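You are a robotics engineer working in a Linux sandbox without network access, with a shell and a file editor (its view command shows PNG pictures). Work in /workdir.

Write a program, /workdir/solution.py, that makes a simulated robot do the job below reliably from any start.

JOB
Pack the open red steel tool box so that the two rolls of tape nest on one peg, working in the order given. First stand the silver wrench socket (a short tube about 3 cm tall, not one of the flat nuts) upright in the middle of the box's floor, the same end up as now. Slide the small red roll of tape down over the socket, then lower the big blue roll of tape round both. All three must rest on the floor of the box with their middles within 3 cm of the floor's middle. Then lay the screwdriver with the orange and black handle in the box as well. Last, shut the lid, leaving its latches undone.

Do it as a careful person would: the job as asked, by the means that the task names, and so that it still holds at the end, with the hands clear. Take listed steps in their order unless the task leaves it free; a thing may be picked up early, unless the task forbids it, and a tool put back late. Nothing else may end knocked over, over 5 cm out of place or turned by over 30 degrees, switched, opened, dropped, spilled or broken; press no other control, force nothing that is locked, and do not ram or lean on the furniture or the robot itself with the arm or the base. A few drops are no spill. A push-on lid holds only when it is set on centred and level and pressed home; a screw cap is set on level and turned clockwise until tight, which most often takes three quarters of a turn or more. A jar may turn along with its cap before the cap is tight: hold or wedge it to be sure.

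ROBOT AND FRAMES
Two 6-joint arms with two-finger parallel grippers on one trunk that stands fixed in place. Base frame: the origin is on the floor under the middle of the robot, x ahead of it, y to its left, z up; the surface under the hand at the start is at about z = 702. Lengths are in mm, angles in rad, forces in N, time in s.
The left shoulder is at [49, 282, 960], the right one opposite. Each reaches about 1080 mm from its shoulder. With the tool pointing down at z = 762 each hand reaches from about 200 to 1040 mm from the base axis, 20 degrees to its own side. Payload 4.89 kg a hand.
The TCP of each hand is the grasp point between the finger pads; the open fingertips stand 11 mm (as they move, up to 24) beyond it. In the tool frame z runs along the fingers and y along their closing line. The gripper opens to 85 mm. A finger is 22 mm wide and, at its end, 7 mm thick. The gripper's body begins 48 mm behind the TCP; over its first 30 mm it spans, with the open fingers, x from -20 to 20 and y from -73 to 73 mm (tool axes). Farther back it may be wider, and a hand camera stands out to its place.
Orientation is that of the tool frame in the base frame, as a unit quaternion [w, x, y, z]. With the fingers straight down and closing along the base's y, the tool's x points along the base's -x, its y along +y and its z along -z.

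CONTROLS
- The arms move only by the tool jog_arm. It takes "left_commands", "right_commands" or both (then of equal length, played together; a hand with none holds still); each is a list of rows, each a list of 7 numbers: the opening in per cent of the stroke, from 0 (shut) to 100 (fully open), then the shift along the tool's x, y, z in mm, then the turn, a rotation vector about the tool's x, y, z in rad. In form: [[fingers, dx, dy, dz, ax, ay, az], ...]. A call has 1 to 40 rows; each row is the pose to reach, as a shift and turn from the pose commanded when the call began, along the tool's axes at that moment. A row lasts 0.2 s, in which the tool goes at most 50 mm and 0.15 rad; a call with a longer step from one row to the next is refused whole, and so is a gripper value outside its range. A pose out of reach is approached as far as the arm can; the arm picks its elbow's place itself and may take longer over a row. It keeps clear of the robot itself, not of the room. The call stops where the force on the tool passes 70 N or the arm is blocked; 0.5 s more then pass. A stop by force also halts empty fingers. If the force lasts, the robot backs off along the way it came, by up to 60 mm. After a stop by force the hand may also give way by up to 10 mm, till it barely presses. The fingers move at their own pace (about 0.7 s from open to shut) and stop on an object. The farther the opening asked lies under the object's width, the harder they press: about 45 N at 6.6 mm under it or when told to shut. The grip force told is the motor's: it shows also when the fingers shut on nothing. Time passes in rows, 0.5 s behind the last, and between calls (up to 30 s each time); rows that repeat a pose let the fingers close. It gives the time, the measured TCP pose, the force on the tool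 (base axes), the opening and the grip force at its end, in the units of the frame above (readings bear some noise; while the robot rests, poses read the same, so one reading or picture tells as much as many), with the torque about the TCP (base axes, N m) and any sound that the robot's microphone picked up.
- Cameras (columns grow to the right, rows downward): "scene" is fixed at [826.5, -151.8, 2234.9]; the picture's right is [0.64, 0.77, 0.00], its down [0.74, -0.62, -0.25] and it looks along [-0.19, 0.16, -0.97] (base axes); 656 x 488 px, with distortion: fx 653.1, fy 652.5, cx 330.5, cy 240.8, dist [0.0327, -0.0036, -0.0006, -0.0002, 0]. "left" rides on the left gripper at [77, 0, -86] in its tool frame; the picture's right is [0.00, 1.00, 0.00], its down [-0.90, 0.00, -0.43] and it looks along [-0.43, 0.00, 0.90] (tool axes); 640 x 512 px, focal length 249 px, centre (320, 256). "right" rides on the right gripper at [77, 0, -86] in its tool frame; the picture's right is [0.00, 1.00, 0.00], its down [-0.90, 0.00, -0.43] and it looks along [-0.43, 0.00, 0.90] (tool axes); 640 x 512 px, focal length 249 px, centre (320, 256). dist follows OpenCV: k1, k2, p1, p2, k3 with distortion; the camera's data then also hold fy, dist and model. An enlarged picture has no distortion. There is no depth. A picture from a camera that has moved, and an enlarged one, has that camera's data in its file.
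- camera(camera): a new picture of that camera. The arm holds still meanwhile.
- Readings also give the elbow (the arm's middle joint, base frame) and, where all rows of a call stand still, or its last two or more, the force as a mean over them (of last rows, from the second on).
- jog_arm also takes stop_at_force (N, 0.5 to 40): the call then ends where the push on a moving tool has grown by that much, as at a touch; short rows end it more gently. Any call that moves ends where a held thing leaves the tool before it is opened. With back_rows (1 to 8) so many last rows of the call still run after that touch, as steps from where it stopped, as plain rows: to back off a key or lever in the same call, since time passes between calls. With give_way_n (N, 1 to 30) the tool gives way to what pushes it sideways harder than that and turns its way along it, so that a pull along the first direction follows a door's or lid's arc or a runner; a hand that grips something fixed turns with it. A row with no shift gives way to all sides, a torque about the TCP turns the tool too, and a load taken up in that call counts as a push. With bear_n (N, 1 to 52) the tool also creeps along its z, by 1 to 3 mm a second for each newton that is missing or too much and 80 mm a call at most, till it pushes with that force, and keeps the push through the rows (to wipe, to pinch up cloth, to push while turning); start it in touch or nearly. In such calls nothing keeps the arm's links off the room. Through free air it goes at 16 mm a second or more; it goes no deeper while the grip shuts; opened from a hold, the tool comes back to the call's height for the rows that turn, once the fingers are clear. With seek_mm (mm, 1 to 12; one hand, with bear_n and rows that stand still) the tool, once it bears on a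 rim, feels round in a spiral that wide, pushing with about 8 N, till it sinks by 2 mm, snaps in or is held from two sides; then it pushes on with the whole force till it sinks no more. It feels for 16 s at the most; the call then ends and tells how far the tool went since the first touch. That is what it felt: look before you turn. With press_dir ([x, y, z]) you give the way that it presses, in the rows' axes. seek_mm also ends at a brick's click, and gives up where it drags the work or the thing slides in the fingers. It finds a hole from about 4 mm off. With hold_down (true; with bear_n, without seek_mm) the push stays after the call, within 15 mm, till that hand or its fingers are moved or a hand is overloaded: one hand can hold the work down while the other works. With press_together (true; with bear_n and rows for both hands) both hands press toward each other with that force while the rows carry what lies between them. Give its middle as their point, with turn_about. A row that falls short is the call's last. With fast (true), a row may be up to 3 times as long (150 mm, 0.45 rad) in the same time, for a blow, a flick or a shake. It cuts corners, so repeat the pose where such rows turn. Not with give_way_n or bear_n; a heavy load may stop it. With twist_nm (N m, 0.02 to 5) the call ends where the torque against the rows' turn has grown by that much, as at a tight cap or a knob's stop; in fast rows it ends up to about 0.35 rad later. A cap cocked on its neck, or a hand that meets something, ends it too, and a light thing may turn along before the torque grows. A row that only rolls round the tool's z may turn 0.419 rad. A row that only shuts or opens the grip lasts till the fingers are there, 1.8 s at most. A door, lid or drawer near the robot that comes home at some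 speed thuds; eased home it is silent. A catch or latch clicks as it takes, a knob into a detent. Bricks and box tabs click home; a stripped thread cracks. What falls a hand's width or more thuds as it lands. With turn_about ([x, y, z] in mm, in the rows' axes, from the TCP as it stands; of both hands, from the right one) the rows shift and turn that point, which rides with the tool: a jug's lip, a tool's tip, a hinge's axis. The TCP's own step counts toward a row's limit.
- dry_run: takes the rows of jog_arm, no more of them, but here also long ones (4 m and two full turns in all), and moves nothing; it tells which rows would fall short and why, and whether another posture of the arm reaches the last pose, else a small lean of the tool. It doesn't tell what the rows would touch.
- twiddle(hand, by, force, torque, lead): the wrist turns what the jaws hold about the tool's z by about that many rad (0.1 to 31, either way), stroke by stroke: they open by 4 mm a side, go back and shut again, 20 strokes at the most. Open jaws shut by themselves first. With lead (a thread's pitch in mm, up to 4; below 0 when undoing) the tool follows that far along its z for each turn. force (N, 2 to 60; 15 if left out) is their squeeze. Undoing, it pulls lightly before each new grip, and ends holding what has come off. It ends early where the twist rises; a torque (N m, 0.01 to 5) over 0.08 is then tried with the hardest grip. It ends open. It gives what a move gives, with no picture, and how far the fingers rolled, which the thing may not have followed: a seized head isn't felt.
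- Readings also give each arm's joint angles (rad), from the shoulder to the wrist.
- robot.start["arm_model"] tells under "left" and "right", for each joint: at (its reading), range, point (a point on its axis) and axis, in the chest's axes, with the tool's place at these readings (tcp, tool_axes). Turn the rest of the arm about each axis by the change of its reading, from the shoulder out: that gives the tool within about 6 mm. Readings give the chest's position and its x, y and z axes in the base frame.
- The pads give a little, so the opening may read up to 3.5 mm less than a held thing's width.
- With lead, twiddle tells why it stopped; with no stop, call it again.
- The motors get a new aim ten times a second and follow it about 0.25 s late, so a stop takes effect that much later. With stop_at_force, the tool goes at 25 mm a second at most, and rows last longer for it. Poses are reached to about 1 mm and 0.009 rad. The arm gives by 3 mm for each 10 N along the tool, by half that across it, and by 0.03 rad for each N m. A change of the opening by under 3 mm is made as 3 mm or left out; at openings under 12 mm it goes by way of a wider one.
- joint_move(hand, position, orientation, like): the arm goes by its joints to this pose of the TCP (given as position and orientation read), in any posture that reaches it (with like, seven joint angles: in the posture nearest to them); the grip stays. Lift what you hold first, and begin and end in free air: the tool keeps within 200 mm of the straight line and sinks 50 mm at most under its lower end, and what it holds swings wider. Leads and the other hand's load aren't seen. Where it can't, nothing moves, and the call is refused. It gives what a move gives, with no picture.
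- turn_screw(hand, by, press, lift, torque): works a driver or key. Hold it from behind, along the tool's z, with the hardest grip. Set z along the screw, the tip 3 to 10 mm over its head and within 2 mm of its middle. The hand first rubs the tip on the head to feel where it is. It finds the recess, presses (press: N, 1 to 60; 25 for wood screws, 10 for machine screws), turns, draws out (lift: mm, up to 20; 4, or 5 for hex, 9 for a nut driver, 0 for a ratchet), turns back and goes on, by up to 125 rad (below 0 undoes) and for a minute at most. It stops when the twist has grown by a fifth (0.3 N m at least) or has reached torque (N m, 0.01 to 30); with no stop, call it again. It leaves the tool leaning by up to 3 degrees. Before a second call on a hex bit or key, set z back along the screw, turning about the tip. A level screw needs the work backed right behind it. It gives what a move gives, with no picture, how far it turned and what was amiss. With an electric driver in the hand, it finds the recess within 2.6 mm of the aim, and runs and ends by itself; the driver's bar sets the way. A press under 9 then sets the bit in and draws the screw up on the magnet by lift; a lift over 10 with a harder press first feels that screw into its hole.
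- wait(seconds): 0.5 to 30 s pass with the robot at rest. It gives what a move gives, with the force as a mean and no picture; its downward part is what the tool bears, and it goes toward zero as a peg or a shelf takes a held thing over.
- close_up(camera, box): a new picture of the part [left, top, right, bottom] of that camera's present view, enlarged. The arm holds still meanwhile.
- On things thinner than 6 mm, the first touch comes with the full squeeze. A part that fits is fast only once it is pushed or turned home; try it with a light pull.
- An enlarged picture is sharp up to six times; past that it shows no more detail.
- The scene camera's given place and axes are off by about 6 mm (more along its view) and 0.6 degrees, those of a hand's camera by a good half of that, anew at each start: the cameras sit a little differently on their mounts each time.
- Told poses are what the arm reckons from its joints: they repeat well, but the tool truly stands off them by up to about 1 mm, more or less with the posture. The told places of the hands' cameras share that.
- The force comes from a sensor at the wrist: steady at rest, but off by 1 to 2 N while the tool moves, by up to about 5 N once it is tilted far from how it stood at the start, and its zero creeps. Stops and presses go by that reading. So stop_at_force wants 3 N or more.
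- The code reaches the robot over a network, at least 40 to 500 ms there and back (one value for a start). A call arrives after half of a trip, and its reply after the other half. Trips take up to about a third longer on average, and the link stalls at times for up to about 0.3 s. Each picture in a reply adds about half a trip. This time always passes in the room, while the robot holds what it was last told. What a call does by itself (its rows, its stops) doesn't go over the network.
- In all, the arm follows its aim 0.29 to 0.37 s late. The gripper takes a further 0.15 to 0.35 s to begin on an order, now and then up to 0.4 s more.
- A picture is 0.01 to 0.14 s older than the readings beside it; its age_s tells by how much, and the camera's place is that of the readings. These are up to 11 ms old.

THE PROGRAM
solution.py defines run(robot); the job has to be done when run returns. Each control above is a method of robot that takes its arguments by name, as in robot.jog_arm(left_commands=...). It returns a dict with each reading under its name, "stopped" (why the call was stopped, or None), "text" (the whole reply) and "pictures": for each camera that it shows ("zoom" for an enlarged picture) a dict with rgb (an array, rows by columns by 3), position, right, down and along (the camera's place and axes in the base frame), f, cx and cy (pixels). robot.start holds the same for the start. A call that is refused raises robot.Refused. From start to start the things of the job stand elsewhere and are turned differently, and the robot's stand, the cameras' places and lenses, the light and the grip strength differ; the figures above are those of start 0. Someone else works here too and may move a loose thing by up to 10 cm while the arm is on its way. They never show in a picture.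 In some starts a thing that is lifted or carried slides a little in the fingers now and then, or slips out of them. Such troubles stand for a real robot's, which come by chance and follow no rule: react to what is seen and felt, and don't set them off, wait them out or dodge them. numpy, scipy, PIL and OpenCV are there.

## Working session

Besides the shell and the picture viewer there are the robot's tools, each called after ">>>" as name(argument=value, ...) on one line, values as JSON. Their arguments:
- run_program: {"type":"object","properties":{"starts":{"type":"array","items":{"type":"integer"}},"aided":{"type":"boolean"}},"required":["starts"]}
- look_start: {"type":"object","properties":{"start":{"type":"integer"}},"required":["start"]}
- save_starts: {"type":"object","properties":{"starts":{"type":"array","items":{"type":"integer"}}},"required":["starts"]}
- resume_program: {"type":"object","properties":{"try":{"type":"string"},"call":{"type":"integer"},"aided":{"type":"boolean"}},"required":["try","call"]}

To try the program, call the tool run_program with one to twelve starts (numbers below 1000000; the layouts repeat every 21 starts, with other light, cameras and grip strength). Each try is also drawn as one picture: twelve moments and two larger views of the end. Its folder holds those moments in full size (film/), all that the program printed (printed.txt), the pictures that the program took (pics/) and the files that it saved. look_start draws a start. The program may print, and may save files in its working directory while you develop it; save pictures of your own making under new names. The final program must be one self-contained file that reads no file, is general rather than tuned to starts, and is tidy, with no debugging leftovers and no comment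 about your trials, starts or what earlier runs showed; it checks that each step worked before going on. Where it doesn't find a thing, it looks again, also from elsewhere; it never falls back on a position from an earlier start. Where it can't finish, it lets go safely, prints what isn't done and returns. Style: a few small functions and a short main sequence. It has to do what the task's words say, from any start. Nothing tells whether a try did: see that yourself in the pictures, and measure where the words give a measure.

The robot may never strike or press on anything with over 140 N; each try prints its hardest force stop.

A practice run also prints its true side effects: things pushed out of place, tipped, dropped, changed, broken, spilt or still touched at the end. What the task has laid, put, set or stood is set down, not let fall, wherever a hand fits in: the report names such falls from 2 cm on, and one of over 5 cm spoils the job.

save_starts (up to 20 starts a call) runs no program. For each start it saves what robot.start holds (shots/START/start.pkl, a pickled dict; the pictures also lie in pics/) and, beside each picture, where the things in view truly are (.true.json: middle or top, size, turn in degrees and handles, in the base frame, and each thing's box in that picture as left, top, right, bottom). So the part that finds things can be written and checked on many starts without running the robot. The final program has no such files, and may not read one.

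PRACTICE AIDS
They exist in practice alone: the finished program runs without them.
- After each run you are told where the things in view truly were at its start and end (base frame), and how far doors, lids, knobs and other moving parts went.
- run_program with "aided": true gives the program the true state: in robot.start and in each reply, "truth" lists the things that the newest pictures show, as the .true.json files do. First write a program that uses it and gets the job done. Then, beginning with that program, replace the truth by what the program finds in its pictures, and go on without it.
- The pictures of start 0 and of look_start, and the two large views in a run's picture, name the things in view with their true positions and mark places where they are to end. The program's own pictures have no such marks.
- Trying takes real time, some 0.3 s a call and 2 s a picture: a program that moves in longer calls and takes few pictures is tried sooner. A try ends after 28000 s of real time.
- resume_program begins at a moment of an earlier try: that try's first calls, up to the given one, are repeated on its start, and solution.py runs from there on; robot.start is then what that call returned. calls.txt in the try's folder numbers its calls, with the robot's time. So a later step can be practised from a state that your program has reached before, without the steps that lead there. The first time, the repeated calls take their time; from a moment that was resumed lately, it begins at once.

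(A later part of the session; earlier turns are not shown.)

>>> run_program(starts=[64,65,66,67,68,69,70,71])

```text
start 64: the program ran to its end; ended at 1092 s after 491 calls; force stops 0; side effects: insulating tape was dropped, not set down; tape roll was dropped, not set down; picture: runs/037_start64/film.png
truly, at the start (base frame, mm): socket middle [388.0, -216.0, 716.0], turned 9.0 degrees; red tool box top [789.0, 189.0, 705.0], turned -91.0 degrees; insulating tape middle [391.0, -371.0, 711.0], turned 125.0 degrees; masking tape middle [574.0, -435.0, 714.0], turned 64.0 degrees; cross screwdriver middle [532.0, -148.0, 717.0], turned 63.0 degrees; tool box lid middle [955.0, 185.0, 896.0], turned to 100.0 degrees (shut 0.0, open 100.0); crimper anvil middle [624.0, 276.0, 819.0], slid to -0.0 (shut 0.0, open 11.0); rubber mallet middle [494.0, 247.0, 732.0], turned -127.0 degrees; left tool box latch middle [649.0, 332.0, 754.0], turned to 55.3 degrees (shut 0.0, open 60.0); crimper jaws middle [588.0, 272.0, 728.0], turned to -0.0 degrees (shut 0.0, open 6.0); right tool box latch middle [642.0, 53.0, 752.0], turned to 60.0 degrees (shut 0.0, open 60.0); corner bead crimper middle [604.0, 416.0, 746.0], turned -84.0 degrees; fuel bottle cap middle [700.0, -700.0, 886.0], turned -90.0 degrees; red tool box middle [789.0, 189.0, 740.0], turned -91.0 degrees
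truly, at the end (base frame, mm): socket middle [791.0, 188.0, 719.0], turned 44.0 degrees; red tool box top [789.0, 189.0, 705.0], turned -91.0 degrees; insulating tape middle [508.0, 576.0, 711.0], turned -145.0 degrees; masking tape middle [501.0, 574.0, 714.0], turned -140.0 degrees; cross screwdriver middle [532.0, -148.0, 717.0], turned 63.0 degrees; tool box lid middle [955.0, 185.0, 896.0], turned to 100.0 degrees (shut 0.0, open 100.0); fuel bottle cap middle [700.0, -700.0, 886.0], turned -90.0 degrees
truly, parts that move: tool box lid turns from 0 (shut) to 100 (open) degrees: 100 at the start, 100 to 100 on the way, 100 at the end; crimper anvil slides from 0 (shut) to 11 (open) mm: -0 at the start, -0 to -0 on the way, -0 at the end; left tool box latch turns from 0 (shut) to 60 (open) degrees: 55.3 at the start, 55.3 to 55.4 on the way, 55.4 at the end; crimper jaws turns from 0 (shut) to 6 (open) degrees: -0 at the start, -0 to -0 on the way, -0 at the end; right tool box latch turns from 0 (shut) to 60 (open) degrees: 60 at the start, 60 to 60 on the way, 60 at the end; white hub carton right flap turns from -90 (shut) to 176 (open) degrees: 175 at the start, 175 to 175 on the way, 175 at the end; green brake pad box lid turns from 0 (shut) to 150 (open) degrees: -0 at the start, -0 to -0 on the way, -0 at the end; blue brake pad box lid turns from 0 (shut) to 150 (open) degrees: -0 at the start, -0 to -0 on the way, -0 at the end
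trying again: the blue tape could not be gripped
trying again: the red tape could not be gripped
trying again: the red tape could not be gripped
trying again: the red tape could not be gripped
trying again: the red tape could not be gripped
trying again: the red tape could not be gripped
not done: pack the red tape, pack the blue tape, pack the screwdriver, shut the lid (the red tape could not be gripped)

start 65: the program ran to its end; ended at 742 s after 350 calls; force stops 0; side effects: none; picture: runs/037_start65/film.png
truly, at the start (base frame, mm): socket middle [543.0, 49.0, 716.0], turned 149.0 degrees; red tool box top [739.0, 189.0, 705.0], turned -91.0 degrees; insulating tape middle [384.0, -421.0, 711.0], turned -138.0 degrees; masking tape middle [362.0, -161.0, 714.0], turned -51.0 degrees; cross screwdriver middle [504.0, -86.0, 717.0], turned -101.0 degrees; tool box lid middle [905.0, 186.0, 896.0], turned to 100.0 degrees (shut 0.0, open 100.0); crimper anvil middle [574.0, 276.0, 819.0], slid to -0.0 (shut 0.0, open 11.0); spark plugs carton middle [615.0, -125.0, 729.0], turned -99.0 degrees; rubber mallet middle [444.0, 247.0, 732.0], turned -127.0 degrees; left tool box latch middle [599.0, 332.0, 754.0], turned to 55.3 degrees (shut 0.0, open 60.0); crimper jaws middle [538.0, 272.0, 728.0], turned to -0.0 degrees (shut 0.0, open 6.0); right tool box latch middle [592.0, 53.0, 752.0], turned to 60.0 degrees (shut 0.0, open 60.0); corner bead crimper middle [554.0, 416.0, 746.0], turned -84.0 degrees; rubber stamp middle [870.0, -190.0, 741.0], turned -80.0 degrees
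truly, at the end (base frame, mm): socket middle [741.0, 190.0, 719.0], turned 152.0 degrees; insulating tape middle [741.0, 187.0, 714.0], turned 179.0 degrees; masking tape middle [743.0, 195.0, 717.0], turned -30.0 degrees; tool box lid middle [738.0, 189.0, 799.0], turned to -0.0 degrees (shut 0.0, open 100.0); fuel bottle cap middle [650.0, -700.0, 886.0], turned -90.0 degrees
truly, parts that move: tool box lid turns from 0 (shut) to 100 (open) degrees: 100 at the start, -0 to 100 on the way, -0 at the end; crimper anvil slides from 0 (shut) to 11 (open) mm: -0 at the start, -0 to -0 on the way, -0 at the end; left tool box latch turns from 0 (shut) to 60 (open) degrees: 55.3 at the start, 55.3 to 55.4 on the way, 55.4 at the end; crimper jaws turns from 0 (shut) to 6 (open) degrees: -0 at the start, -0 to -0 on the way, -0 at the end; right tool box latch turns from 0 (shut) to 60 (open) degrees: 60 at the start, 60 to 60 on the way, 60 at the end; white hub carton right flap turns from -90 (shut) to 176 (open) degrees: 175 at the start, 175 to 175 on the way, 175 at the end; green brake pad box lid turns from 0 (shut) to 150 (open) degrees: -0 at the start, -0 to -0 on the way, -0 at the end; blue brake pad box lid turns from 0 (shut) to 150 (open) degrees: -0 at the start, -0 to -0 on the way, -0 at the end
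trying again: a thing slipped out of the fingers
trying again: a thing slipped out of the fingers
trying again: a thing slipped out of the fingers
done: the box is packed and shut

start 66: the program ran to its end; ended at 669 s after 313 calls; force stops 0; side effects: none; picture: runs/037_start66/film.png
truly, at the start (base frame, mm): socket middle [491.0, -108.0, 716.0], turned -109.0 degrees; red tool box top [789.0, 189.0, 705.0], turned -91.0 degrees; insulating tape middle [516.0, -372.0, 711.0], turned 16.0 degrees; masking tape middle [345.0, -187.0, 714.0], turned -128.0 degrees; cross screwdriver middle [484.0, 15.0, 717.0], turned 160.0 degrees; tool box lid middle [955.0, 185.0, 896.0], turned to 100.0 degrees (shut 0.0, open 100.0); crimper anvil middle [624.0, 276.0, 819.0], slid to -0.0 (shut 0.0, open 11.0); rubber mallet middle [494.0, 247.0, 732.0], turned -127.0 degrees
truly, at the end (base frame, mm): cross screwdriver middle [745.0, 126.0, 720.0], turned 118.0 degrees; tool box lid middle [788.0, 189.0, 799.0], turned to -0.0 degrees (shut 0.0, open 100.0); fuel bottle cap middle [700.0, -700.0, 886.0], turned -90.0 degrees
truly, parts that move: tool box lid turns from 0 (shut) to 100 (open) degrees: 100 at the start, -0 to 100 on the way, -0 at the end; crimper anvil slides from 0 (shut) to 11 (open) mm: -0 at the start, -0 to -0 on the way, -0 at the end; right tool box latch turns from 0 (shut) to 60 (open) degrees: 60 at the start, 60 to 60 on the way, 60 at the end; crimper jaws turns from 0 (shut) to 6 (open) degrees: -0 at the start, -0 to -0 on the way, -0 at the end; left tool box latch turns from 0 (shut) to 60 (open) degrees: 55.3 at the start, 55 to 55.4 on the way, 55.1 at the end; green brake pad box lid turns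 from 0 (shut) to 150 (open) degrees: -0 at the start, -0 to -0 on the way, -0 at the end; white hub carton right flap turns from -90 (shut) to 176 (open) degrees: 175 at the start, 175 to 175 on the way, 175 at the end; blue brake pad box lid turns from 0 (shut) to 150 (open) degrees: -0 at the start, -0 to -0 on the way, -0 at the end
trying again: something is in the way of the socket
trying again: a thing slipped out of the fingers
done: the box is packed and shut

start 67: the program ran to its end; ended at 537 s after 232 calls; force stops 0; side effects: none; picture: runs/037_start67/film.png
truly, at the start (base frame, mm): socket middle [414.0, 5.0, 716.0], turned 78.0 degrees; red tool box top [739.0, 189.0, 705.0], turned -91.0 degrees; insulating tape middle [505.0, -207.0, 711.0], turned -94.0 degrees; masking tape middle [335.0, -339.0, 714.0], turned 10.0 degrees; cross screwdriver middle [258.0, -24.0, 717.0], turned 93.0 degrees; tool box lid middle [905.0, 186.0, 896.0], turned to 100.0 degrees (shut 0.0, open 100.0); crimper anvil middle [574.0, 276.0, 819.0], slid to -0.0 (shut 0.0, open 11.0); spark plugs carton middle [615.0, -125.0, 729.0], turned -99.0 degrees; left tool box latch middle [599.0, 332.0, 754.0], turned to 55.3 degrees (shut 0.0, open 60.0); right tool box latch middle [592.0, 53.0, 752.0], turned to 60.0 degrees (shut 0.0, open 60.0); crimper jaws middle [538.0, 272.0, 728.0], turned to -0.0 degrees (shut 0.0, open 6.0); rubber mallet middle [444.0, 247.0, 732.0], turned -127.0 degrees; corner bead crimper middle [554.0, 416.0, 746.0], turned -84.0 degrees; red tool box middle [739.0, 189.0, 740.0], turned -91.0 degrees
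truly, at the end (base frame, mm): cross screwdriver middle [692.0, 116.0, 720.0], turned 120.0 degrees; tool box lid middle [738.0, 189.0, 799.0], turned to -0.0 degrees (shut 0.0, open 100.0); fuel bottle cap middle [650.0, -700.0, 886.0], turned -90.0 degrees
truly, parts that move: tool box lid turns from 0 (shut) to 100 (open) degrees: 100 at the start, -0 to 100 on the way, -0 at the end; crimper anvil slides from 0 (shut) to 11 (open) mm: -0 at the start, -0 to -0 on the way, -0 at the end; left tool box latch turns from 0 (shut) to 60 (open) degrees: 55.3 at the start, 55.2 to 55.4 on the way, 55.2 at the end; right tool box latch turns from 0 (shut) to 60 (open) degrees: 60 at the start, 60 to 60 on the way, 60 at the end; crimper jaws turns from 0 (shut) to 6 (open) degrees: -0 at the start, -0 to -0 on the way, -0 at the end; white hub carton right flap turns from -90 (shut) to 176 (open) degrees: 175 at the start, 175 to 175 on the way, 175 at the end; green brake pad box lid turns from 0 (shut) to 150 (open) degrees: -0 at the start, -0 to -0 on the way, -0 at the end; blue brake pad box lid turns from 0 (shut) to 150 (open) degrees: -0 at the start, -0 to -0 on the way, -0 at the end
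done: the box is packed and shut

start 68: the program ran to its end; ended at 653 s after 276 calls; force stops 0; side effects: none; picture: runs/037_start68/film.png
truly, at the start (base frame, mm): socket middle [430.0, 9.0, 716.0], turned -143.0 degrees; red tool box top [789.0, 139.0, 705.0], turned -91.0 degrees; insulating tape middle [354.0, -213.0, 711.0], turned 42.0 degrees; masking tape middle [703.0, -344.0, 714.0], turned 158.0 degrees; cross screwdriver middle [522.0, -76.0, 717.0], turned 66.0 degrees; tool box lid middle [955.0, 135.0, 896.0], turned to 100.0 degrees (shut 0.0, open 100.0); crimper anvil middle [624.0, 226.0, 819.0], slid to -0.0 (shut 0.0, open 11.0); rubber mallet middle [494.0, 197.0, 732.0], turned -127.0 degrees; left tool box latch middle [649.0, 282.0, 754.0], turned to 55.3 degrees (shut 0.0, open 60.0); crimper jaws middle [588.0, 222.0, 728.0], turned to -0.0 degrees (shut 0.0, open 6.0); corner bead crimper middle [604.0, 366.0, 746.0], turned -84.0 degrees
truly, at the end (base frame, mm): cross screwdriver middle [742.0, 207.0, 720.0], turned -122.0 degrees; tool box lid middle [788.0, 139.0, 799.0], turned to -0.0 degrees (shut 0.0, open 100.0); fuel bottle cap middle [700.0, -750.0, 886.0], turned -90.0 degrees
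truly, parts that move: tool box lid turns from 0 (shut) to 100 (open) degrees: 100 at the start, -0 to 100 on the way, -0 at the end; crimper anvil slides from 0 (shut) to 11 (open) mm: -0 at the start, -0 to -0 on the way, -0 at the end; left tool box latch turns from 0 (shut) to 60 (open) degrees: 55.3 at the start, 55.3 to 55.6 on the way, 55.4 at the end; crimper jaws turns from 0 (shut) to 6 (open) degrees: -0 at the start, -0 to -0 on the way, -0 at the end; right tool box latch turns from 0 (shut) to 60 (open) degrees: 60 at the start, 60 to 60 on the way, 60 at the end; white hub carton right flap turns from -90 (shut) to 176 (open) degrees: 175 at the start, 175 to 175 on the way, 175 at the end; green brake pad box lid turns from 0 (shut) to 150 (open) degrees: -0 at the start, -0 to -0 on the way, -0 at the end; blue brake pad box lid turns from 0 (shut) to 150 (open) degrees: -0 at the start, -0 to -0 on the way, -0 at the end
trying again: a thing slipped out of the fingers
done: the box is packed and shut

start 69: the program ran to its end; ended at 601 s after 274 calls; force stops 0; side effects: none; picture: runs/037_start69/film.png
truly, at the start (base frame, mm): socket middle [281.0, -269.0, 716.0], turned -5.0 degrees; red tool box top [739.0, 139.0, 705.0], turned -91.0 degrees; insulating tape middle [352.0, -305.0, 711.0], turned -22.0 degrees; masking tape middle [490.0, -407.0, 714.0], turned -109.0 degrees; cross screwdriver middle [403.0, -40.0, 717.0], turned -158.0 degrees; tool box lid middle [905.0, 136.0, 896.0], turned to 100.0 degrees (shut 0.0, open 100.0); crimper anvil middle [574.0, 226.0, 819.0], slid to -0.0 (shut 0.0, open 11.0); left tool box latch middle [599.0, 282.0, 754.0], turned to 55.3 degrees (shut 0.0, open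 60.0); rubber mallet middle [444.0, 197.0, 732.0], turned -127.0 degrees; crimper jaws middle [538.0, 222.0, 728.0], turned to -0.0 degrees (shut 0.0, open 6.0); right tool box latch middle [592.0, 3.0, 752.0], turned to 60.0 degrees (shut 0.0, open 60.0); corner bead crimper middle [554.0, 366.0, 746.0], turned -84.0 degrees; red tool box middle [739.0, 139.0, 740.0], turned -91.0 degrees; spark plugs carton middle [615.0, -175.0, 729.0], turned -99.0 degrees
truly, at the end (base frame, mm): cross screwdriver middle [737.0, 23.0, 720.0], turned -163.0 degrees; tool box lid middle [738.0, 139.0, 799.0], turned to -0.0 degrees (shut 0.0, open 100.0); fuel bottle cap middle [650.0, -750.0, 886.0], turned -90.0 degrees
truly, parts that move: tool box lid turns from 0 (shut) to 100 (open) degrees: 100 at the start, -0 to 100 on the way, -0 at the end; crimper anvil slides from 0 (shut) to 11 (open) mm: -0 at the start, -0 to -0 on the way, -0 at the end; left tool box latch turns from 0 (shut) to 60 (open) degrees: 55.3 at the start, 55.1 to 55.4 on the way, 55.1 at the end; crimper jaws turns from 0 (shut) to 6 (open) degrees: -0 at the start, -0 to -0 on the way, -0 at the end; right tool box latch turns from 0 (shut) to 60 (open) degrees: 60 at the start, 60 to 60 on the way, 60 at the end; white hub carton right flap turns from -90 (shut) to 176 (open) degrees: 175 at the start, 175 to 175 on the way, 175 at the end; green brake pad box lid turns from 0 (shut) to 150 (open) degrees: -0 at the start, -0 to -0 on the way, -0 at the end; white hub carton left flap turns from -90 (shut) to 176 (open) degrees: 175.5 at the start, 175.5 to 175.5 on the way, 175.5 at the end
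trying again: the screwdriver has been moved
done: the box is packed and shut

start 70: the program ran to its end; ended at 515 s after 236 calls; force stops 0; side effects: none; picture: runs/037_start70/film.png
truly, at the start (base frame, mm): socket middle [408.0, -200.0, 716.0], turned 146.0 degrees; red tool box top [739.0, 139.0, 705.0], turned -91.0 degrees; insulating tape middle [369.0, -429.0, 711.0], turned 174.0 degrees; masking tape middle [594.0, -395.0, 714.0], turned 11.0 degrees; cross screwdriver middle [330.0, -81.0, 717.0], turned -148.0 degrees; tool box lid middle [905.0, 136.0, 896.0], turned to 100.0 degrees (shut 0.0, open 100.0); crimper anvil middle [574.0, 226.0, 819.0], slid to -0.0 (shut 0.0, open 11.0); left tool box latch middle [599.0, 282.0, 754.0], turned to 55.3 degrees (shut 0.0, open 60.0); spark plugs carton middle [615.0, -175.0, 729.0], turned -99.0 degrees; rubber mallet middle [444.0, 197.0, 732.0], turned -127.0 degrees; crimper jaws middle [538.0, 222.0, 728.0], turned to -0.0 degrees (shut 0.0, open 6.0); corner bead crimper middle [554.0, 366.0, 746.0], turned -84.0 degrees; right tool box latch middle [592.0, 3.0, 752.0], turned to 60.0 degrees (shut 0.0, open 60.0); red tool box middle [739.0, 139.0, 740.0], turned -91.0 degrees
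truly, at the end (base frame, mm): cross screwdriver middle [696.0, 205.0, 720.0], turned -121.0 degrees; tool box lid middle [738.0, 139.0, 799.0], turned to -0.0 degrees (shut 0.0, open 100.0); fuel bottle cap middle [650.0, -750.0, 886.0], turned -90.0 degrees
truly, parts that move: tool box lid turns from 0 (shut) to 100 (open) degrees: 100 at the start, -0 to 100 on the way, -0 at the end; crimper anvil slides from 0 (shut) to 11 (open) mm: -0 at the start, -0 to -0 on the way, -0 at the end; left tool box latch turns from 0 (shut) to 60 (open) degrees: 55.3 at the start, 55 to 55.4 on the way, 55 at the end; crimper jaws turns from 0 (shut) to 6 (open) degrees: -0 at the start, -0 to -0 on the way, -0 at the end; right tool box latch turns from 0 (shut) to 60 (open) degrees: 60 at the start, 60 to 60 on the way, 60 at the end; white hub carton right flap turns from -90 (shut) to 176 (open) degrees: 175 at the start, 175 to 175 on the way, 175 at the end; green brake pad box lid turns from 0 (shut) to 150 (open) degrees: -0 at the start, -0 to -0 on the way, -0 at the end; parts scale tare button slides from 0 (shut) to 2 (open) mm: -0 at the start, -0 to -0 on the way, -0 at the end
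done: the box is packed and shut

start 71: the program ran to its end; ended at 615 s after 303 calls; force stops 0; side effects: none; picture: runs/037_start71/film.png
truly, at the start (base frame, mm): socket middle [262.0, -255.0, 716.0], turned 19.0 degrees; red tool box top [739.0, 189.0, 705.0], turned -91.0 degrees; insulating tape middle [346.0, -95.0, 711.0], turned 165.0 degrees; masking tape middle [451.0, -433.0, 714.0], turned -107.0 degrees; cross screwdriver middle [334.0, 25.0, 717.0], turned 6.0 degrees; tool box lid middle [905.0, 186.0, 896.0], turned to 100.0 degrees (shut 0.0, open 100.0); crimper anvil middle [574.0, 276.0, 819.0], slid to -0.0 (shut 0.0, open 11.0); left tool box latch middle [599.0, 332.0, 754.0], turned to 55.3 degrees (shut 0.0, open 60.0); rubber mallet middle [444.0, 247.0, 732.0], turned -127.0 degrees; crimper jaws middle [538.0, 272.0, 728.0], turned to -0.0 degrees (shut 0.0, open 6.0); right tool box latch middle [592.0, 53.0, 752.0], turned to 60.0 degrees (shut 0.0, open 60.0); spark plugs carton middle [615.0, -125.0, 729.0], turned -99.0 degrees
truly, at the end (base frame, mm): cross screwdriver middle [785.0, 125.0, 720.0], turned 58.0 degrees; tool box lid middle [738.0, 189.0, 799.0], turned to -0.0 degrees (shut 0.0, open 100.0); fuel bottle cap middle [650.0, -700.0, 886.0], turned -90.0 degrees
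truly, parts that move: tool box lid turns from 0 (shut) to 100 (open) degrees: 100 at the start, -0 to 100 on the way, -0 at the end; crimper anvil slides from 0 (shut) to 11 (open) mm: -0 at the start, -0 to -0 on the way, -0 at the end; left tool box latch turns from 0 (shut) to 60 (open) degrees: 55.3 at the start, 55.3 to 55.5 on the way, 55.5 at the end; crimper jaws turns from 0 (shut) to 6 (open) degrees: -0 at the start, -0 to -0 on the way, -0 at the end; right tool box latch turns from 0 (shut) to 60 (open) degrees: 60 at the start, 60 to 60 on the way, 60 at the end; white hub carton right flap turns from -90 (shut) to 176 (open) degrees: 175 at the start, 175 to 175 on the way, 175 at the end; green brake pad box lid turns from 0 (shut) to 150 (open) degrees: -0 at the start, -0 to -0 on the way, -0 at the end; blue brake pad box lid turns from 0 (shut) to 150 (open) degrees: -0 at the start, -0 to -0 on the way, -0 at the end
trying again: a thing slipped out of the fingers
trying again: the screwdriver has been moved
done: the box is packed and shut
```

```bash
cd /workdir; ls runs | tail -12; ls runs/037_start64; cat runs/037_start64/printed.txt; wc -l runs/037_start64/calls.txt; ls runs/037_start64/pics | wc -l; wc -l dev/p*.py solution.py
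```

```text
033_start14
034_start3
035_start8
036_start10
037_start64
037_start65
037_start66
037_start67
037_start68
037_start69
037_start70
037_start71
calls.txt
film
film.png
pics
printed.txt
solution.py
trying again: the blue tape could not be gripped
trying again: the red tape could not be gripped
trying again: the red tape could not be gripped
trying again: the red tape could not be gripped
trying again: the red tape could not be gripped
trying again: the red tape could not be gripped
not done: pack the red tape, pack the blue tape, pack the screwdriver, shut the lid (the red tape could not be gripped)
491 runs/037_start64/calls.txt
416
    38 dev/p0_head.py
   221 dev/p1_geom.py
   193 dev/p2_plan.py
    89 dev/p4_view.py
   276 dev/p5_find.py
   139 dev/p6_arms.py
   299 dev/p7_job.py
  1255 solution.py
  2510 total
```

```bash
cd /workdir; cat dev/p0_head.py dev/p7_job.py
```

```text
"""Pack the tool box: socket, red tape round it, blue tape round both, screwdriver, lid.

Lengths are in mm and angles in rad.  A hand pose is [x, y, z, yaw, lean_x, lean_y]: the tool
points straight down, is leaned about its own level axes and then turned about the vertical.
"""
from collections import Counter
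from contextlib import suppress
from dataclasses import dataclass, replace
from itertools import combinations, product

import cv2
import numpy as np
from scipy import ndimage, optimize
from scipy.spatial.transform import Rotation

UP = np.array([0.0, 0.0, 1.0])
TOOL_DOWN = np.diag([-1.0, 1.0, -1.0])
CAMERA_PLACE = np.array([77.0, 0.0, -86.0])
CAMERA_AXES = np.array([[0, -0.902, -0.432], [1, 0, 0], [0, -0.432, 0.902]])
SIDE = {"left": 1, "right": -1}
OTHER = {"left": "right", "right": "left"}
STROKE, LID_GAP = 85.2, 60
BENCH = 702.0
LOOK_HEIGHT, CARRY_HEIGHT = 385, 180            # of the hand over the bench
LOOK_TURNS = np.outer(np.radians([-135, -45, 45, 135]), [0, 0, 0, 1, 0, 0])

BOX_DEPTH, BOX_LENGTH, BOX_RIM, BOX_FLOOR = 240, 382, 76, 3
HINGE, LID_REACH, LID_SKIRT = 123, 243, 22


class Trouble(Exception):
    """A step that could not be done."""


class Mishap(Trouble):
    """A trouble that is no fault of the way the step was tried."""


# ---------------------------------------------------------------- the job

SEARCH_PLACES = [(400, -110), (720, 70), (400, -470), (720, -290), (400, 250), (720, 430),
                 (720, -650), (400, 610), (400, -830)]


class Packer(Arms):
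    """The steps of the job, each checked by what the hands see and feel."""

    def __init__(self, robot):
        super().__init__(robot)
        self.spots = {}         # where things were last seen or held
        self.homes = {}         # what stood round them where they were first found
        self.handled = set()    # things that the fingers may have touched
        self.laid = set()       # things that were set down, and have not been lifted since
        self.packed = 0         # how many things, in their order, are in place
        self.failed = []        # hands and poses that did not work
        self.doubted = []       # spots where a close view missed the thing

    def prepare(self):
        for self.hand in SIDE:
            self.park()
        for hand in ("right", "left"):
            self.calibrate(hand)
        self.locate_box()

    def locate_box(self):
        score, box = find_box([self.overview()])
        for x, y in SEARCH_PLACES:
            if score > 40:
                self.box = box
                return self.refit_box(self.look(box.middle, 600)[0])
            score, box = find_box(self.look(np.array([x, y, BENCH]), 600)[0])
        raise Trouble("the tool box is not to be seen")

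    def refit_box(self, views):
        guesses = [Box(self.box.point([x, y, 0]), self.box.yaw, self.box.opening + swing)
                   for x, y, swing in product((-50, 0, 50), (-50, 0, 50), (-0.08, 0.08))]
        rough = max((fit_box(views, guess, 9, swing=True) for guess in guesses), key=first)[1]
        score, self.box = fit_box(views, rough, 2.5, swing=True)
        return score

    def hints(self, thing):
        """Places to look at: where it was last, where the scene camera sees it, then all round."""
        if thing in self.spots:
            yield self.spots[thing]
        if thing is not SOCKET:
            score, spot = find([self.overview()], thing, np.array([550, 0, BENCH]), 800)
            if score > 0.35:
                yield spot
        for x, y in SEARCH_PLACES:
            yield np.array([x, y, BENCH])
        for x, y in SEARCH_PLACES:
            yield np.array([x - 140, y - 170, BENCH])

    def locate(self, thing):
        """The thing's spot and the views that show it from right above."""
        misled = []
        for place in self.hints(thing):
            for radius in (250 if thing is SOCKET else 190, 190, 190, 190):
                place = np.r_[place[:2], BENCH]
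                views, = self.look(place, radius)
                if thing is SOCKET:
                    score, spot = find_socket(views, place, 240, misled, thing in self.handled)
                else:
                    score, spot = find(views, thing, place, 240, (0, 15, 30, 55))
                if apart(spot, place) < 30:
                    if score > 0.6:
                        return spot, views
                    misled.append(spot)
                if score < (0.2 if thing is SOCKET else 0.45):
                    break
                place = spot
        raise Trouble(f"the {thing.name} is not to be seen")

    def targets(self, thing):
        if thing is DRIVER:
            return driver_targets(self.box, self.spots[BLUE_TAPE])
        floor = self.box.point([0, 0, BOX_FLOOR])
        inside = floor if thing is SOCKET else self.spots[THINGS[THINGS.index(thing) - 1]]
        return any_way_round(np.r_[inside[:2], floor[2]])

    def take(self, move):
        thing, spot = move.thing, move.spot
        self.use(move.hand)
        self.set_gap(thing.opening)
        self.travel(at_height(move.grip, BENCH + CARRY_HEIGHT))
        self.feel(shifted(move.grip, 55 * UP))
        seen_before = any(apart(spot, other) < 5 for other in self.doubted)
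        if not (seen_before or still_there(self.picture(), thing, spot)):
            self.doubted.append(spot)
            raise Mishap(f"the {thing.name} has been moved")
        self.handled.add(thing)
        if (self.feel(move.grip) > thing.grip_depth / 2
                or not thing.width - 5 < self.set_gap(0) < thing.opening - 8):
            raise Trouble(f"the {thing.name} could not be gripped")
        self.laid.discard(thing)
        middles, radii = thing.balls(spot)
        self.load = np.column_stack([(middles - move.grip[:3]) @ tool_axes(move.grip), radii])

    def set_down(self, thing, pose, beyond=7):
        """Lower the held thing until it rests, let it go and draw the hand out."""
        self.feel(shifted(pose, -beyond * UP), step=1.2, force=5)
        self.load = None
        self.laid.add(thing)
        self.set_gap(self.gap() + (6 if thing is BLUE_TAPE else 14))
        self.follow([shifted(self.pose(), 40 * UP)], 10)

    def approach(self, thing, pose):
        """Bring the held thing to just over where it is to rest."""
        short = self.feel(shifted(pose, 9 * UP), step=3, force=6)
        if short > {SOCKET: 8, DRIVER: 18}.get(thing, 3):
            raise Trouble(f"something is in the way of the {thing.name}")

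    def put(self, move):
        thing, release = move.thing, move.release
        self.travel(at_height(release, BENCH + CARRY_HEIGHT))
        self.feel(shifted(release, 50 * UP))
        if thing.core:
            expected = move.target[:3] + (self.pose() - release)[:3]
            score, seen = find([self.picture()], thing, expected, 20, (0, -8))
            if score > 0.5:
                release = shifted(release, expected - seen[:3])
                self.feel(shifted(release, 38 * UP))
        if thing is BLUE_TAPE and self.box.holds(release):
            return self.put_round(release, heading(move.target[3] + np.pi / 2))
        self.approach(thing, release)
        self.set_down(thing, release)

    def put_round(self, release, outward):
        """Set the blue roll down round the red one, though only a fingertip fits between them.

        It goes down far side first, and off centre toward the side on which it is held.
        """
        axes = turn(0.09 * np.cross(outward, UP)) @ tool_axes(release)
        release = as_pose(release[:3] + 9 * UP - 2 * outward, axes)
        self.approach(BLUE_TAPE, release)
        release = shifted(release, 7 * outward)
        self.approach(BLUE_TAPE, release)
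        self.set_down(BLUE_TAPE, release, beyond=0)

    def let_go(self, move):
        """Set a held thing down where it was taken, or if there is no way back, where it is."""
        if self.load is not None:
            with suppress(Trouble):
                self.travel(at_height(move.grip, BENCH + CARRY_HEIGHT))
        if self.load is not None:
            with suppress(Trouble):
                below = at_height(self.pose(), move.grip[2])
                self.feel(shifted(below, 12 * UP))
                self.set_down(move.thing, below)
        self.load = None
        self.set_gap(move.thing.opening)

    def carry(self, move):
        """Make the move; whatever happens, the hand ends empty."""
        try:
            self.take(move)
            self.put(move)
            self.spots[move.thing] = move.target
        except Trouble as trouble:
            if not isinstance(trouble, Mishap):
                self.failed.append((move.hand, move.grip if self.load is None else move.release))
            self.let_go(move)
            self.spots[move.thing] = self.pose()
            raise

    def ways(self, thing, spot, targets):
        """The ways to move the thing; round the red roll, the blue one is held by its top."""
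        if thing is BLUE_TAPE and apart(spot, self.spots[RED_TAPE]) < 15:
            thing = FILLED_BLUE_TAPE
        return level_ways(thing, spot, targets)

    def pack(self, thing):
        spot, views = self.locate(thing)
        clutter = Clutter(views, spot, thing)
        self.homes.setdefault(thing, clutter)
        if thing is SOCKET and thing in self.handled:
            stance, spot[3] = socket_stance(views, spot), mouth_yaw(views, spot)
            if stance != "upright":
                return self.right_socket(spot, stance == "lying", clutter)
        ways = self.ways(thing, spot, self.targets(thing))
        self.carry(best_move(thing, ways, self.box, clutter, clutter, self.failed))

    def unpack(self, thing):
        """Take the thing back to the bench, so that those before it can be put right."""
        spot, views = self.locate(thing)
        self.spots[thing] = spot
        if self.box.holds(spot):
            home, clutter = self.homes[thing], Clutter(views, spot, thing)
            targets = home.spot[None] if thing is DRIVER else any_way_round(home.spot)
            ways = self.ways(thing, spot, targets)
            self.carry(best_move(thing, ways, self.box, clutter, home, self.failed))

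    def right_socket(self, spot, lying, clutter):
        """Tip the socket toward upright, or take it to where there is room for that."""
        home = self.homes[SOCKET]
        there = clutter if apart(spot, home.spot) < 120 else home
        places = [place for place in there.free_places() if not self.box.holds(place)]
        targets = np.vstack([any_way_round(place) for place in places[:8]])
        ways = [*tipping_ways(spot[None] if lying else any_way_round(spot), lying, targets),
                *level_ways(LYING_SOCKET if lying else SOCKET, spot,
                            handiest(targets, lying, self.box, there), cost=15)]
        self.carry(best_move(SOCKET, ways, self.box, clutter, there, self.failed))

    def in_place(self, thing, views):
        """Whether the thing rests on the box's floor as it should."""
        floor = self.box.point([0, 0, BOX_FLOOR])
        rises = (0,) if thing is SOCKET else (0, 15)
        score, spot = find(views, thing, floor, 190 if thing is DRIVER else 40, rises)
        if thing is SOCKET and score < 0.55:    # the red roll round it hides its outline
            score, spot = find(views, RED_TAPE, floor, 40)
        if score < 0.55:
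            return False
        self.spots[thing] = spot
        if thing is SOCKET:
            return apart(spot, floor) < 14 and socket_stance(views, spot, sure=2) == "upright"
        if thing is DRIVER:
            return spot[2] < floor[2] + 14 and all(map(self.box.holds, thing.balls(spot)[0]))
        inside = self.spots[THINGS[THINGS.index(thing) - 1]]
        return apart(spot, floor) < 26 and apart(spot, inside) < 12 and spot[2] < floor[2] + 5

    def count_packed(self):
        """How many of the things, in their order, are in place; what fell there does not count."""
        wide, close = self.look(self.box.middle, 600, 190)
        self.refit_box(wide)
        for count, thing in enumerate(THINGS):
            if thing not in self.laid or not self.in_place(thing, close):
                return count
        return len(THINGS)

    def fill_box(self):
        """Pack the first thing that is not in place, again and again, until all of them are."""
        troubles = Counter()
        for _ in range(40):
            early = [thing for thing in THINGS[self.packed + 1:]
                     if thing in self.spots and self.box.holds(self.spots[thing])]
            try:
                if early:
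                    self.unpack(early[-1])
                else:
                    self.pack(THINGS[self.packed])
            except Trouble as trouble:
                troubles[str(trouble)] += not isinstance(trouble, Mishap)
                if troubles[str(trouble)] > 5:
                    raise
                print("trying again:", trouble)
            self.packed = self.count_packed()
            if self.packed == len(THINGS):
                return
        raise Trouble("too many tries")

    def lower_lid(self, views):
        hand, poses, way_out = plan_lid(self.box, Clutter(views, self.box.middle, reach=330))
        self.use(hand)
        self.set_gap(LID_GAP)
        self.travel(poses[0])
        if self.feel(poses[1]) > 4 or self.feel(poses[2]) > 8:
            raise Trouble("the fingers did not get round the lid's edge")
        self.follow(poses[3:-2], 20)
        self.follow(poses[-2:], 4, stop_at_force=15)
        under = self.pose()
        self.follow([shifted(under, way_out)], 1.5)
        self.follow([shifted(under, 1.7 * way_out + 54 * UP)], 15)
        self.box.opening = 0

    def lid_is_shut(self):
        """Whether the lid's top, near its front edge, lies as low as on a shut box."""
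        front = self.box.point([-80, 0, 0])
        heights = relief(self.look(front, 200)[0], level_grid(front, 25, 1.25))
        return np.mean(abs(heights - BOX_RIM - LID_SKIRT) < 5) > 0.5

    def shut_lid(self):
        for _ in range(3):
            try:
                self.lower_lid(self.look(self.box.middle, 600)[0])
            except Trouble as trouble:
                print("trying again:", trouble)
                self.follow([shifted(self.pose(), -65 * tool_axes(self.pose())[:, 2])], 15)
            if self.lid_is_shut():
                return
            self.locate_box()
            if self.box.opening < 1:
                break
        raise Trouble("the lid is not shut")


def run(robot):
    packer = Packer(robot)
    try:
        packer.prepare()
        packer.fill_box()
        packer.shut_lid()
        print("done: the box is packed and shut")
    except (Trouble, robot.Refused) as trouble:
        undone = [f"pack the {thing.name}" for thing in THINGS[packer.packed:]] + ["shut the lid"]
        print(f"not done: {', '.join(undone)} ({trouble})")
    with suppress(Trouble):
        packer.park()
```

```bash
cd /workdir; cat dev/p2_plan.py dev/p6_arms.py
```

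```text
# ---------------------------------------------------------------- the things and how to hold them

@dataclass(frozen=True)
class Thing:
    """A thing stands at a spot [x, y, z of its foot, yaw] and is gripped across its y."""
    name: str
    radius: float
    height: float
    width: float            # between the pads
    opening: float          # of the fingers on their way in
    grip_height: float      # of the gripped point
    grip_depth: float       # from that point to the fingertips
    seen_at: float          # the height at which its looks are matched
    extent: float           # the radius of what is matched
    grip_offset: float = 0  # of the gripped point from the middle
    core: tuple = ()        # inner and outer radius of a roll's card core

    def balls(self, spots):
        """Middles and radii of balls that cover the thing at these spots."""
        along = np.linspace(-34, 152, 11) if self is DRIVER else np.zeros(1)
        middles = spots[..., None, :3] + along[:, None] * heading(spots[..., 3:])
        return middles + self.height / 2 * UP, np.where(along < 40, self.radius, 5)


SOCKET = Thing("socket", 11.5, 28, 22, 46, 15, 10, 14, 24)
LYING_SOCKET = replace(SOCKET, height=22, grip_height=11, grip_depth=7, seen_at=17)
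RED_TAPE = Thing("red tape", 31, 19, 62, 82, 11, 7, 19, 26, core=(17.2, 20.4))
BLUE_TAPE = Thing("blue tape", 56, 25, 18, 40, 13, 9, 25, 46, grip_offset=47, core=(38, 41))
FILLED_BLUE_TAPE = replace(BLUE_TAPE, grip_height=23, grip_depth=3)
DRIVER = Thing("screwdriver", 17, 31, 32, 52, 16, 12, 22, 60)
THINGS = SOCKET, RED_TAPE, BLUE_TAPE, DRIVER


@dataclass
class Move:
    """One hand takes a thing from a spot to a target, by these two poses."""
    thing: Thing
    hand: str
    spot: np.ndarray
    target: np.ndarray
    grip: np.ndarray
    release: np.ndarray


def grip_poses(thing, spots, lean, roll, aside):
    """The hand's poses that hold the thing at these spots."""
    yaw = spots[..., 3:]
    poses = np.concatenate([spots[..., :3], yaw + roll, 0 * yaw, 0 * yaw + lean], -1)
    corner = abs(np.sin(lean)) * (4 if thing.grip_offset else 11)
    poses[..., :3] += thing.grip_offset * heading(yaw[..., 0] + np.pi / 2)
    poses[..., :3] += aside * heading(poses[..., 3]) + (thing.grip_height + corner) * UP
    poses[..., :3] -= (fingertip(thing.width) - thing.grip_depth) * tool_axes(poses)[..., 2]
    return poses


def any_way_round(position):
    return np.column_stack([np.tile(position[:3], (24, 1)), np.radians(range(0, 360, 15))])


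def driver_targets(box, ring):
    """The spots on the box's floor where the screwdriver lies farthest from walls and rolls."""
    places = product(range(-70, 71, 10), (-100, 100, -110, 110, -120, 120))
    spots = np.array([[*box.point([x, y, BOX_FLOOR]), box.yaw + yaw]
                      for (x, y), yaw in product(places, np.radians(range(0, 360, 10)))])
    middles, radii = DRIVER.balls(spots)
    to_wall = ([BOX_DEPTH / 2, BOX_LENGTH / 2] - abs(box.local(middles)[..., :2])).min(-1) - 2
    room = (np.minimum(to_wall, apart(middles, ring) - BLUE_TAPE.radius) - radii).min(-1)
    return spots[np.argsort(-room)[:40]]


def level_ways(thing, spot, targets, cost=0):
    """Ways (cost, spots, grips, targets, releases) to move the thing without tipping it.

    A lying socket may be held aslant and off centre, to get it away from a wall.
    """
    lying = thing is LYING_SOCKET
    spots = spot[None] if lying or thing is DRIVER else any_way_round(spot)
    for hold in product(sorted(np.linspace(-0.6, 0.6, 13), key=abs),
                        np.radians(range(0, 360, 45 if lying else 180)),
                        (0, -9, 9) if lying else (0,)):
        lean, roll, aside = np.abs(hold)
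        awkward = lean * (40 if thing.grip_offset else 15) + abs(3 * np.sin(2 * roll)) + aside / 2
        yield (cost + awkward,
               spots, grip_poses(thing, spots, *hold), targets, grip_poses(thing, targets, *hold))


def tipping_ways(spots, lying, targets):
    """Ways to tip the socket by a quarter turn; a lying one comes up with the end at its yaw.

    The pads reach as far over it as their corners can while they stay off the bench.
    """
    def poses(spots, lean, other_lean, other_middle):
        poses = np.column_stack([spots, 0 * spots[:, 3], 0 * spots[:, 3] + lean])
        height, other_height = 2.5 + 11 * abs(np.sin([lean, other_lean]))
        poses[:, :3] += (other_height - other_middle) * np.sign(lean) * heading(spots[:, 3])
        poses[:, :3] += height * UP - fingertip(SOCKET.width) * tool_axes(poses)[..., 2]
        return poses

    now, then = (10.5, 14) if lying else (14, 10.5)
    for before, after, flip in ((0.96, -0.61, 0), (-0.61, 0.96, np.pi)):
        yield (0, spots, poses(spots + [0, 0, 0, flip], before, after, then),
               targets, poses(targets, after, before, now))


def merit(hand, poses, balls, box, clutter):
    """How good it is to come straight down to the poses; -inf where the arm cannot.

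    Room counts most while it is scarce, and a wrist near its middle is a little better.
    """
    shaft = np.linspace(poses, at_height(poses, BENCH + CARRY_HEIGHT), 3)
    far_out = balls if box.holds(poses[0]) else balls[balls[:, 2] < -200]
    room = np.minimum(clearance(hand, shaft, balls, box.slabs()).min(0),
                      clearance(hand, poses, far_out, box.surroundings()))
    room = np.where(room > -4, np.minimum(room, clutter.room(poses, balls)), -np.inf)
    roll = abs(wrap(poses[..., 3] - wrist_place(hand, poses)[1]))
    return np.minimum(room, 10) + 0.15 * np.minimum(room, 30) - 0.4 * roll


def distrust(hand, poses, failed):
    """The cost of poses that are like those at which this hand or the other has failed."""
    cost, axes = 0, tool_axes(poses)
    for which, pose in failed:
        alike = (abs((axes * tool_axes(pose)).sum(-2)) > 0.96).all(-1) & (apart(poses, pose) < 15)
        cost += 15 * alike + 5 * (hand == which) * (apart(poses, pose) < 60)
    return cost


def best_move(thing, ways, box, source, goal, failed):
    """The best of the ways for either hand; source and goal are the clutter at their ends."""
    balls, best, move = gripper_balls(thing.opening), -np.inf, None
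    for (cost, spots, grips, targets, releases), hand in product(ways, SIDE):
        if best > 29 - cost:
            continue
        take = merit(hand, grips, balls, box, source) - distrust(hand, grips, failed)
        give = merit(hand, releases, balls, box, goal) - distrust(hand, releases, failed)
        i, j = take.argmax(), give.argmax()
        if take[i] + give[j] - cost > best:
            best = take[i] + give[j] - cost
            move = Move(thing, hand, spots[i], targets[j], grips[i], releases[j])
    if move is None:
        raise Trouble(f"no hand can move the {thing.name} as it must")
    return move


def handiest(spots, lying, box, clutter):
    """Those of the spots from which the socket can best be tipped."""
    merits = [merit(hand, way[2], gripper_balls(SOCKET.opening), box, clutter)
              for way, hand in product(tipping_ways(spots, lying, spots), SIDE)]
    return spots[np.argsort(-np.max(merits, 0))[:40]]


def lid_path(box, edge, slant, lead, flip):
    """Hand poses that come from above, straddle the lid's edge and all but shut it.

    The fingers come at the point edge from the side slant (0 is the front), and at first
    leaned by lead toward the lid's outside.  Once the lid has tipped onto the lower pad,
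    its edge stays on one spot of it, so that the box is not dragged.
    """
    inward, poses = heading(slant), []
    last = np.arcsin(19 / -edge[0])
    for share in np.linspace(0, 1, 25):
        hinge, axes = box.lid(box.opening + share * (last - box.opening))
        lean = lead + share * (0.7 - lead)
        along = inward * np.cos(lean) - UP * np.sin(lean)
        across = inward * np.sin(lean) + UP * np.cos(lean)
        point = (edge + along * np.interp(share, [0, 0.3, 0.9, 1], [21, 6, 6, -2.4])
                 + across * np.interp(share, [0, 0.3], [11, LID_GAP / 2]))
        tool = np.column_stack([np.cross(across, along), across, along]) @ turn(flip * UP)
        poses.append(as_pose(hinge + axes @ point, axes @ tool))
    before = shifted(poses[0], -65 * tool_axes(poses[0])[:, 2])
    return np.array([at_height(before, max(before[2], BENCH + LOOK_HEIGHT)), before, *poses])


def plan_lid(box, clutter):
    """The hand, its poses and the way out from under the edge that shut the lid best."""
    holds = [((-LID_REACH, y, 0), 0.0, 0) for y in (0, -50, 50)]
    holds += [((-205, -side * BOX_LENGTH / 2, 0), side * slant, 8)
              for side, slant in product((-1, 1), (1.0, np.pi / 2))]
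    balls, plans = gripper_balls(LID_GAP), []
    for hand, (edge, slant, cost), lead, flip in product(SIDE, holds, (0, -0.2, -0.4), (0, np.pi)):
        poses = lid_path(box, np.array(edge), slant, lead, flip)
        way_out = -18 * box.axes @ heading(slant) - 8 * UP
        room = min(clearance(hand, poses, balls, []).min(),
                   clearance(hand, poses[:2], balls, box.slabs()).min() + 10)
        beside = clutter.room(shifted(poses[-1], way_out), balls[balls[:, 2] < -20])
        if room > 5:
            score = min(room, 20) + min(beside, 40) - cost - 10 * abs(lead)
            plans.append((score, hand, poses, way_out))
    if not plans:
        raise Trouble("no hand reaches the lid")
    return max(plans, key=first)[1:]


# ---------------------------------------------------------------- moving and looking

class Arms:
    """The robot's two hands with their cameras: one works while the other is parked."""

    def __init__(self, robot):
        self.robot, self.reading = robot, robot.start
        self.hand, self.box, self.load = "left", None, None
        self.asked = dict.fromkeys(SIDE, STROKE)
        self.mounts = {}

    def pose(self):
        w, *xyz = self.reading[self.hand + "_orientation"]
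        axes = Rotation.from_quat([*xyz, w]).as_matrix()
        return unwound(self.hand, as_pose(self.reading[self.hand + "_position"], axes))

    def gap(self):
        return self.reading[self.hand + "_finger_gap"]

    def jog(self, shifts, turns, **options):
        grip = np.full(len(shifts), 100 * self.asked[self.hand] / STROKE)
        rows = np.column_stack([grip, shifts, turns]).tolist()
        try:
            self.reading = self.robot.jog_arm(**{self.hand + "_commands": rows}, **options)
        except self.robot.Refused as refusal:
            raise Trouble(f"a move was refused: {refusal}") from refusal
        stopped = self.reading["stopped"] or ""
        if "left the tool" in stopped or (self.load is not None and self.gap() < 6):
            self.load = None
            raise Mishap("a thing slipped out of the fingers")
        return stopped

    def follow(self, poses, step=45, **options):
        """Go straight from pose to pose; with stop_at_force, only until something is met."""
        path = interpolate([self.pose(), *(unwound(self.hand, pose) for pose in poses)], step, 0.14)
        for part in np.array_split([*path, path[-1]], 1 + len(path) // 38):
            here = self.pose()
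            axes = tool_axes(here)
            turns = Rotation.from_matrix(axes.T @ tool_axes(part)).as_rotvec()
            stopped = self.jog((part - here)[:, :3] @ axes, turns, **options)
            if stopped and not options:
                raise Trouble(stopped)
            if stopped:
                return

    def feel(self, pose, step=5, force=8):
        """Go gently toward the pose; how far short of it the hand was stopped."""
        self.follow([pose], step, stop_at_force=force)
        return length((self.pose() - pose)[:3])

    def set_gap(self, gap):
        self.asked[self.hand] = float(np.clip(gap, 0, STROKE))
        self.jog(np.zeros((3, 3)), np.zeros((3, 3)))
        return self.gap()

    def rise(self, height=CARRY_HEIGHT, step=30):
        if self.pose()[2] < BENCH + height - 5:
            self.follow([at_height(self.pose(), BENCH + height)], step)

    def travel(self, goal):
        """Go to a pose above the clutter: straight, round the box's lid or over it."""
        self.rise()
        start, goal = self.pose(), unwound(self.hand, goal)
        top = max(BENCH + LOOK_HEIGHT, start[2], goal[2])
        routes, slabs = [[], [at_height(start, goal[2])], [at_height(goal, start[2])]], []
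        if self.box:
            slabs = self.box.slabs()
            for x, y in ((-150, 0), *product((0, 150), (-330, 330))):
                beside = self.box.point([x, y, CARRY_HEIGHT])
                routes.append([unwound(self.hand, np.r_[beside, goal[3:]])])
        routes.append([at_height(start, top), at_height(goal, top)])
        routes += [[np.r_[pose[:4], 0, 0] for pose in route] for route in routes[1:]]
        balls = gripper_balls(self.gap())
        balls = balls if self.load is None else np.vstack([balls, self.load])
        best, most = None, -7
        for route in routes:
            path = interpolate([start, *route, goal], 30, 0.2)
            room = clearance(self.hand, path, balls, slabs, margin=0).min()
            if room > most + 2:
                best, most = route, room
            if most > 25:
                break
        if best is None:
            raise Trouble(f"the {self.hand} hand finds no free way")
        self.follow([*best, goal])

    def park(self):
        if length(self.pose() - parking(self.hand)) > 5:
            self.travel(parking(self.hand))

    def use(self, hand):
        if hand != self.hand:
            self.park()
            self.hand = hand

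    def picture(self, box=None):
        """The view of the working hand's camera, or of a part of it enlarged."""
        if box is None:
            picture = self.robot.camera(camera=self.hand)["pictures"][self.hand]
        else:
            picture = self.robot.close_up(camera=self.hand, box=box)["pictures"]["zoom"]
        return View.of(picture).corrected(self.mounts.get(self.hand, np.zeros(6)))

    def close_up(self, middle, radius):
        """A view that a circle on the bench fills."""
        pose, view = self.pose(), View.of(self.robot.start["pictures"][self.hand])
        axes = tool_axes(pose)
        view = replace(view, position=pose[:3] + axes @ CAMERA_PLACE, axes=axes @ CAMERA_AXES)
        circle = np.r_[middle[:2], BENCH] + radius * heading(np.arange(12) * np.pi / 6)
        pixels, size = view.project(circle), np.array(view.rgb.shape[1::-1])
        corners = np.clip(pixels.min(0), 0, size - 40), np.clip(pixels.max(0), 40, size)
        return self.picture(np.concatenate(corners).astype(int).tolist())

    def overview(self):
        self.park()
        return View.of(self.robot.camera(camera="scene")["pictures"]["scene"])

    def look(self, middle, *radii, hand=None):
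        """Turn a hand round above the place; for each radius, four views from all sides."""
        self.use(hand or min(SIDE, key=lambda side: apart(vantage(side, middle), middle)
                             + 30 * (side != self.hand)))
        self.rise()
        self.set_gap(STROKE)
        pose, views = vantage(self.hand, middle), []
        for step in LOOK_TURNS if self.pose()[3] < pose[3] else -LOOK_TURNS:
            self.travel(pose + step)
            views.append([self.close_up(middle, radius) for radius in radii])
        return list(zip(*views))

    def calibrate(self, hand):
        """Find how the hand's camera sits, from turned, shifted and leaned views of the bench."""
        middle = np.array([480.0, -80.0, BENCH])
        views = [*self.look(middle, 260, hand=hand)[0]]
        for shift in ([90, 110, 20, 0, 0.25, 0], [-40, -110, 20, 0, 0, 0.25]):
            self.travel(vantage(hand, middle) + shift)
            views.append(self.close_up(middle, 260))
        self.mounts[hand] = mount_error(views)
```

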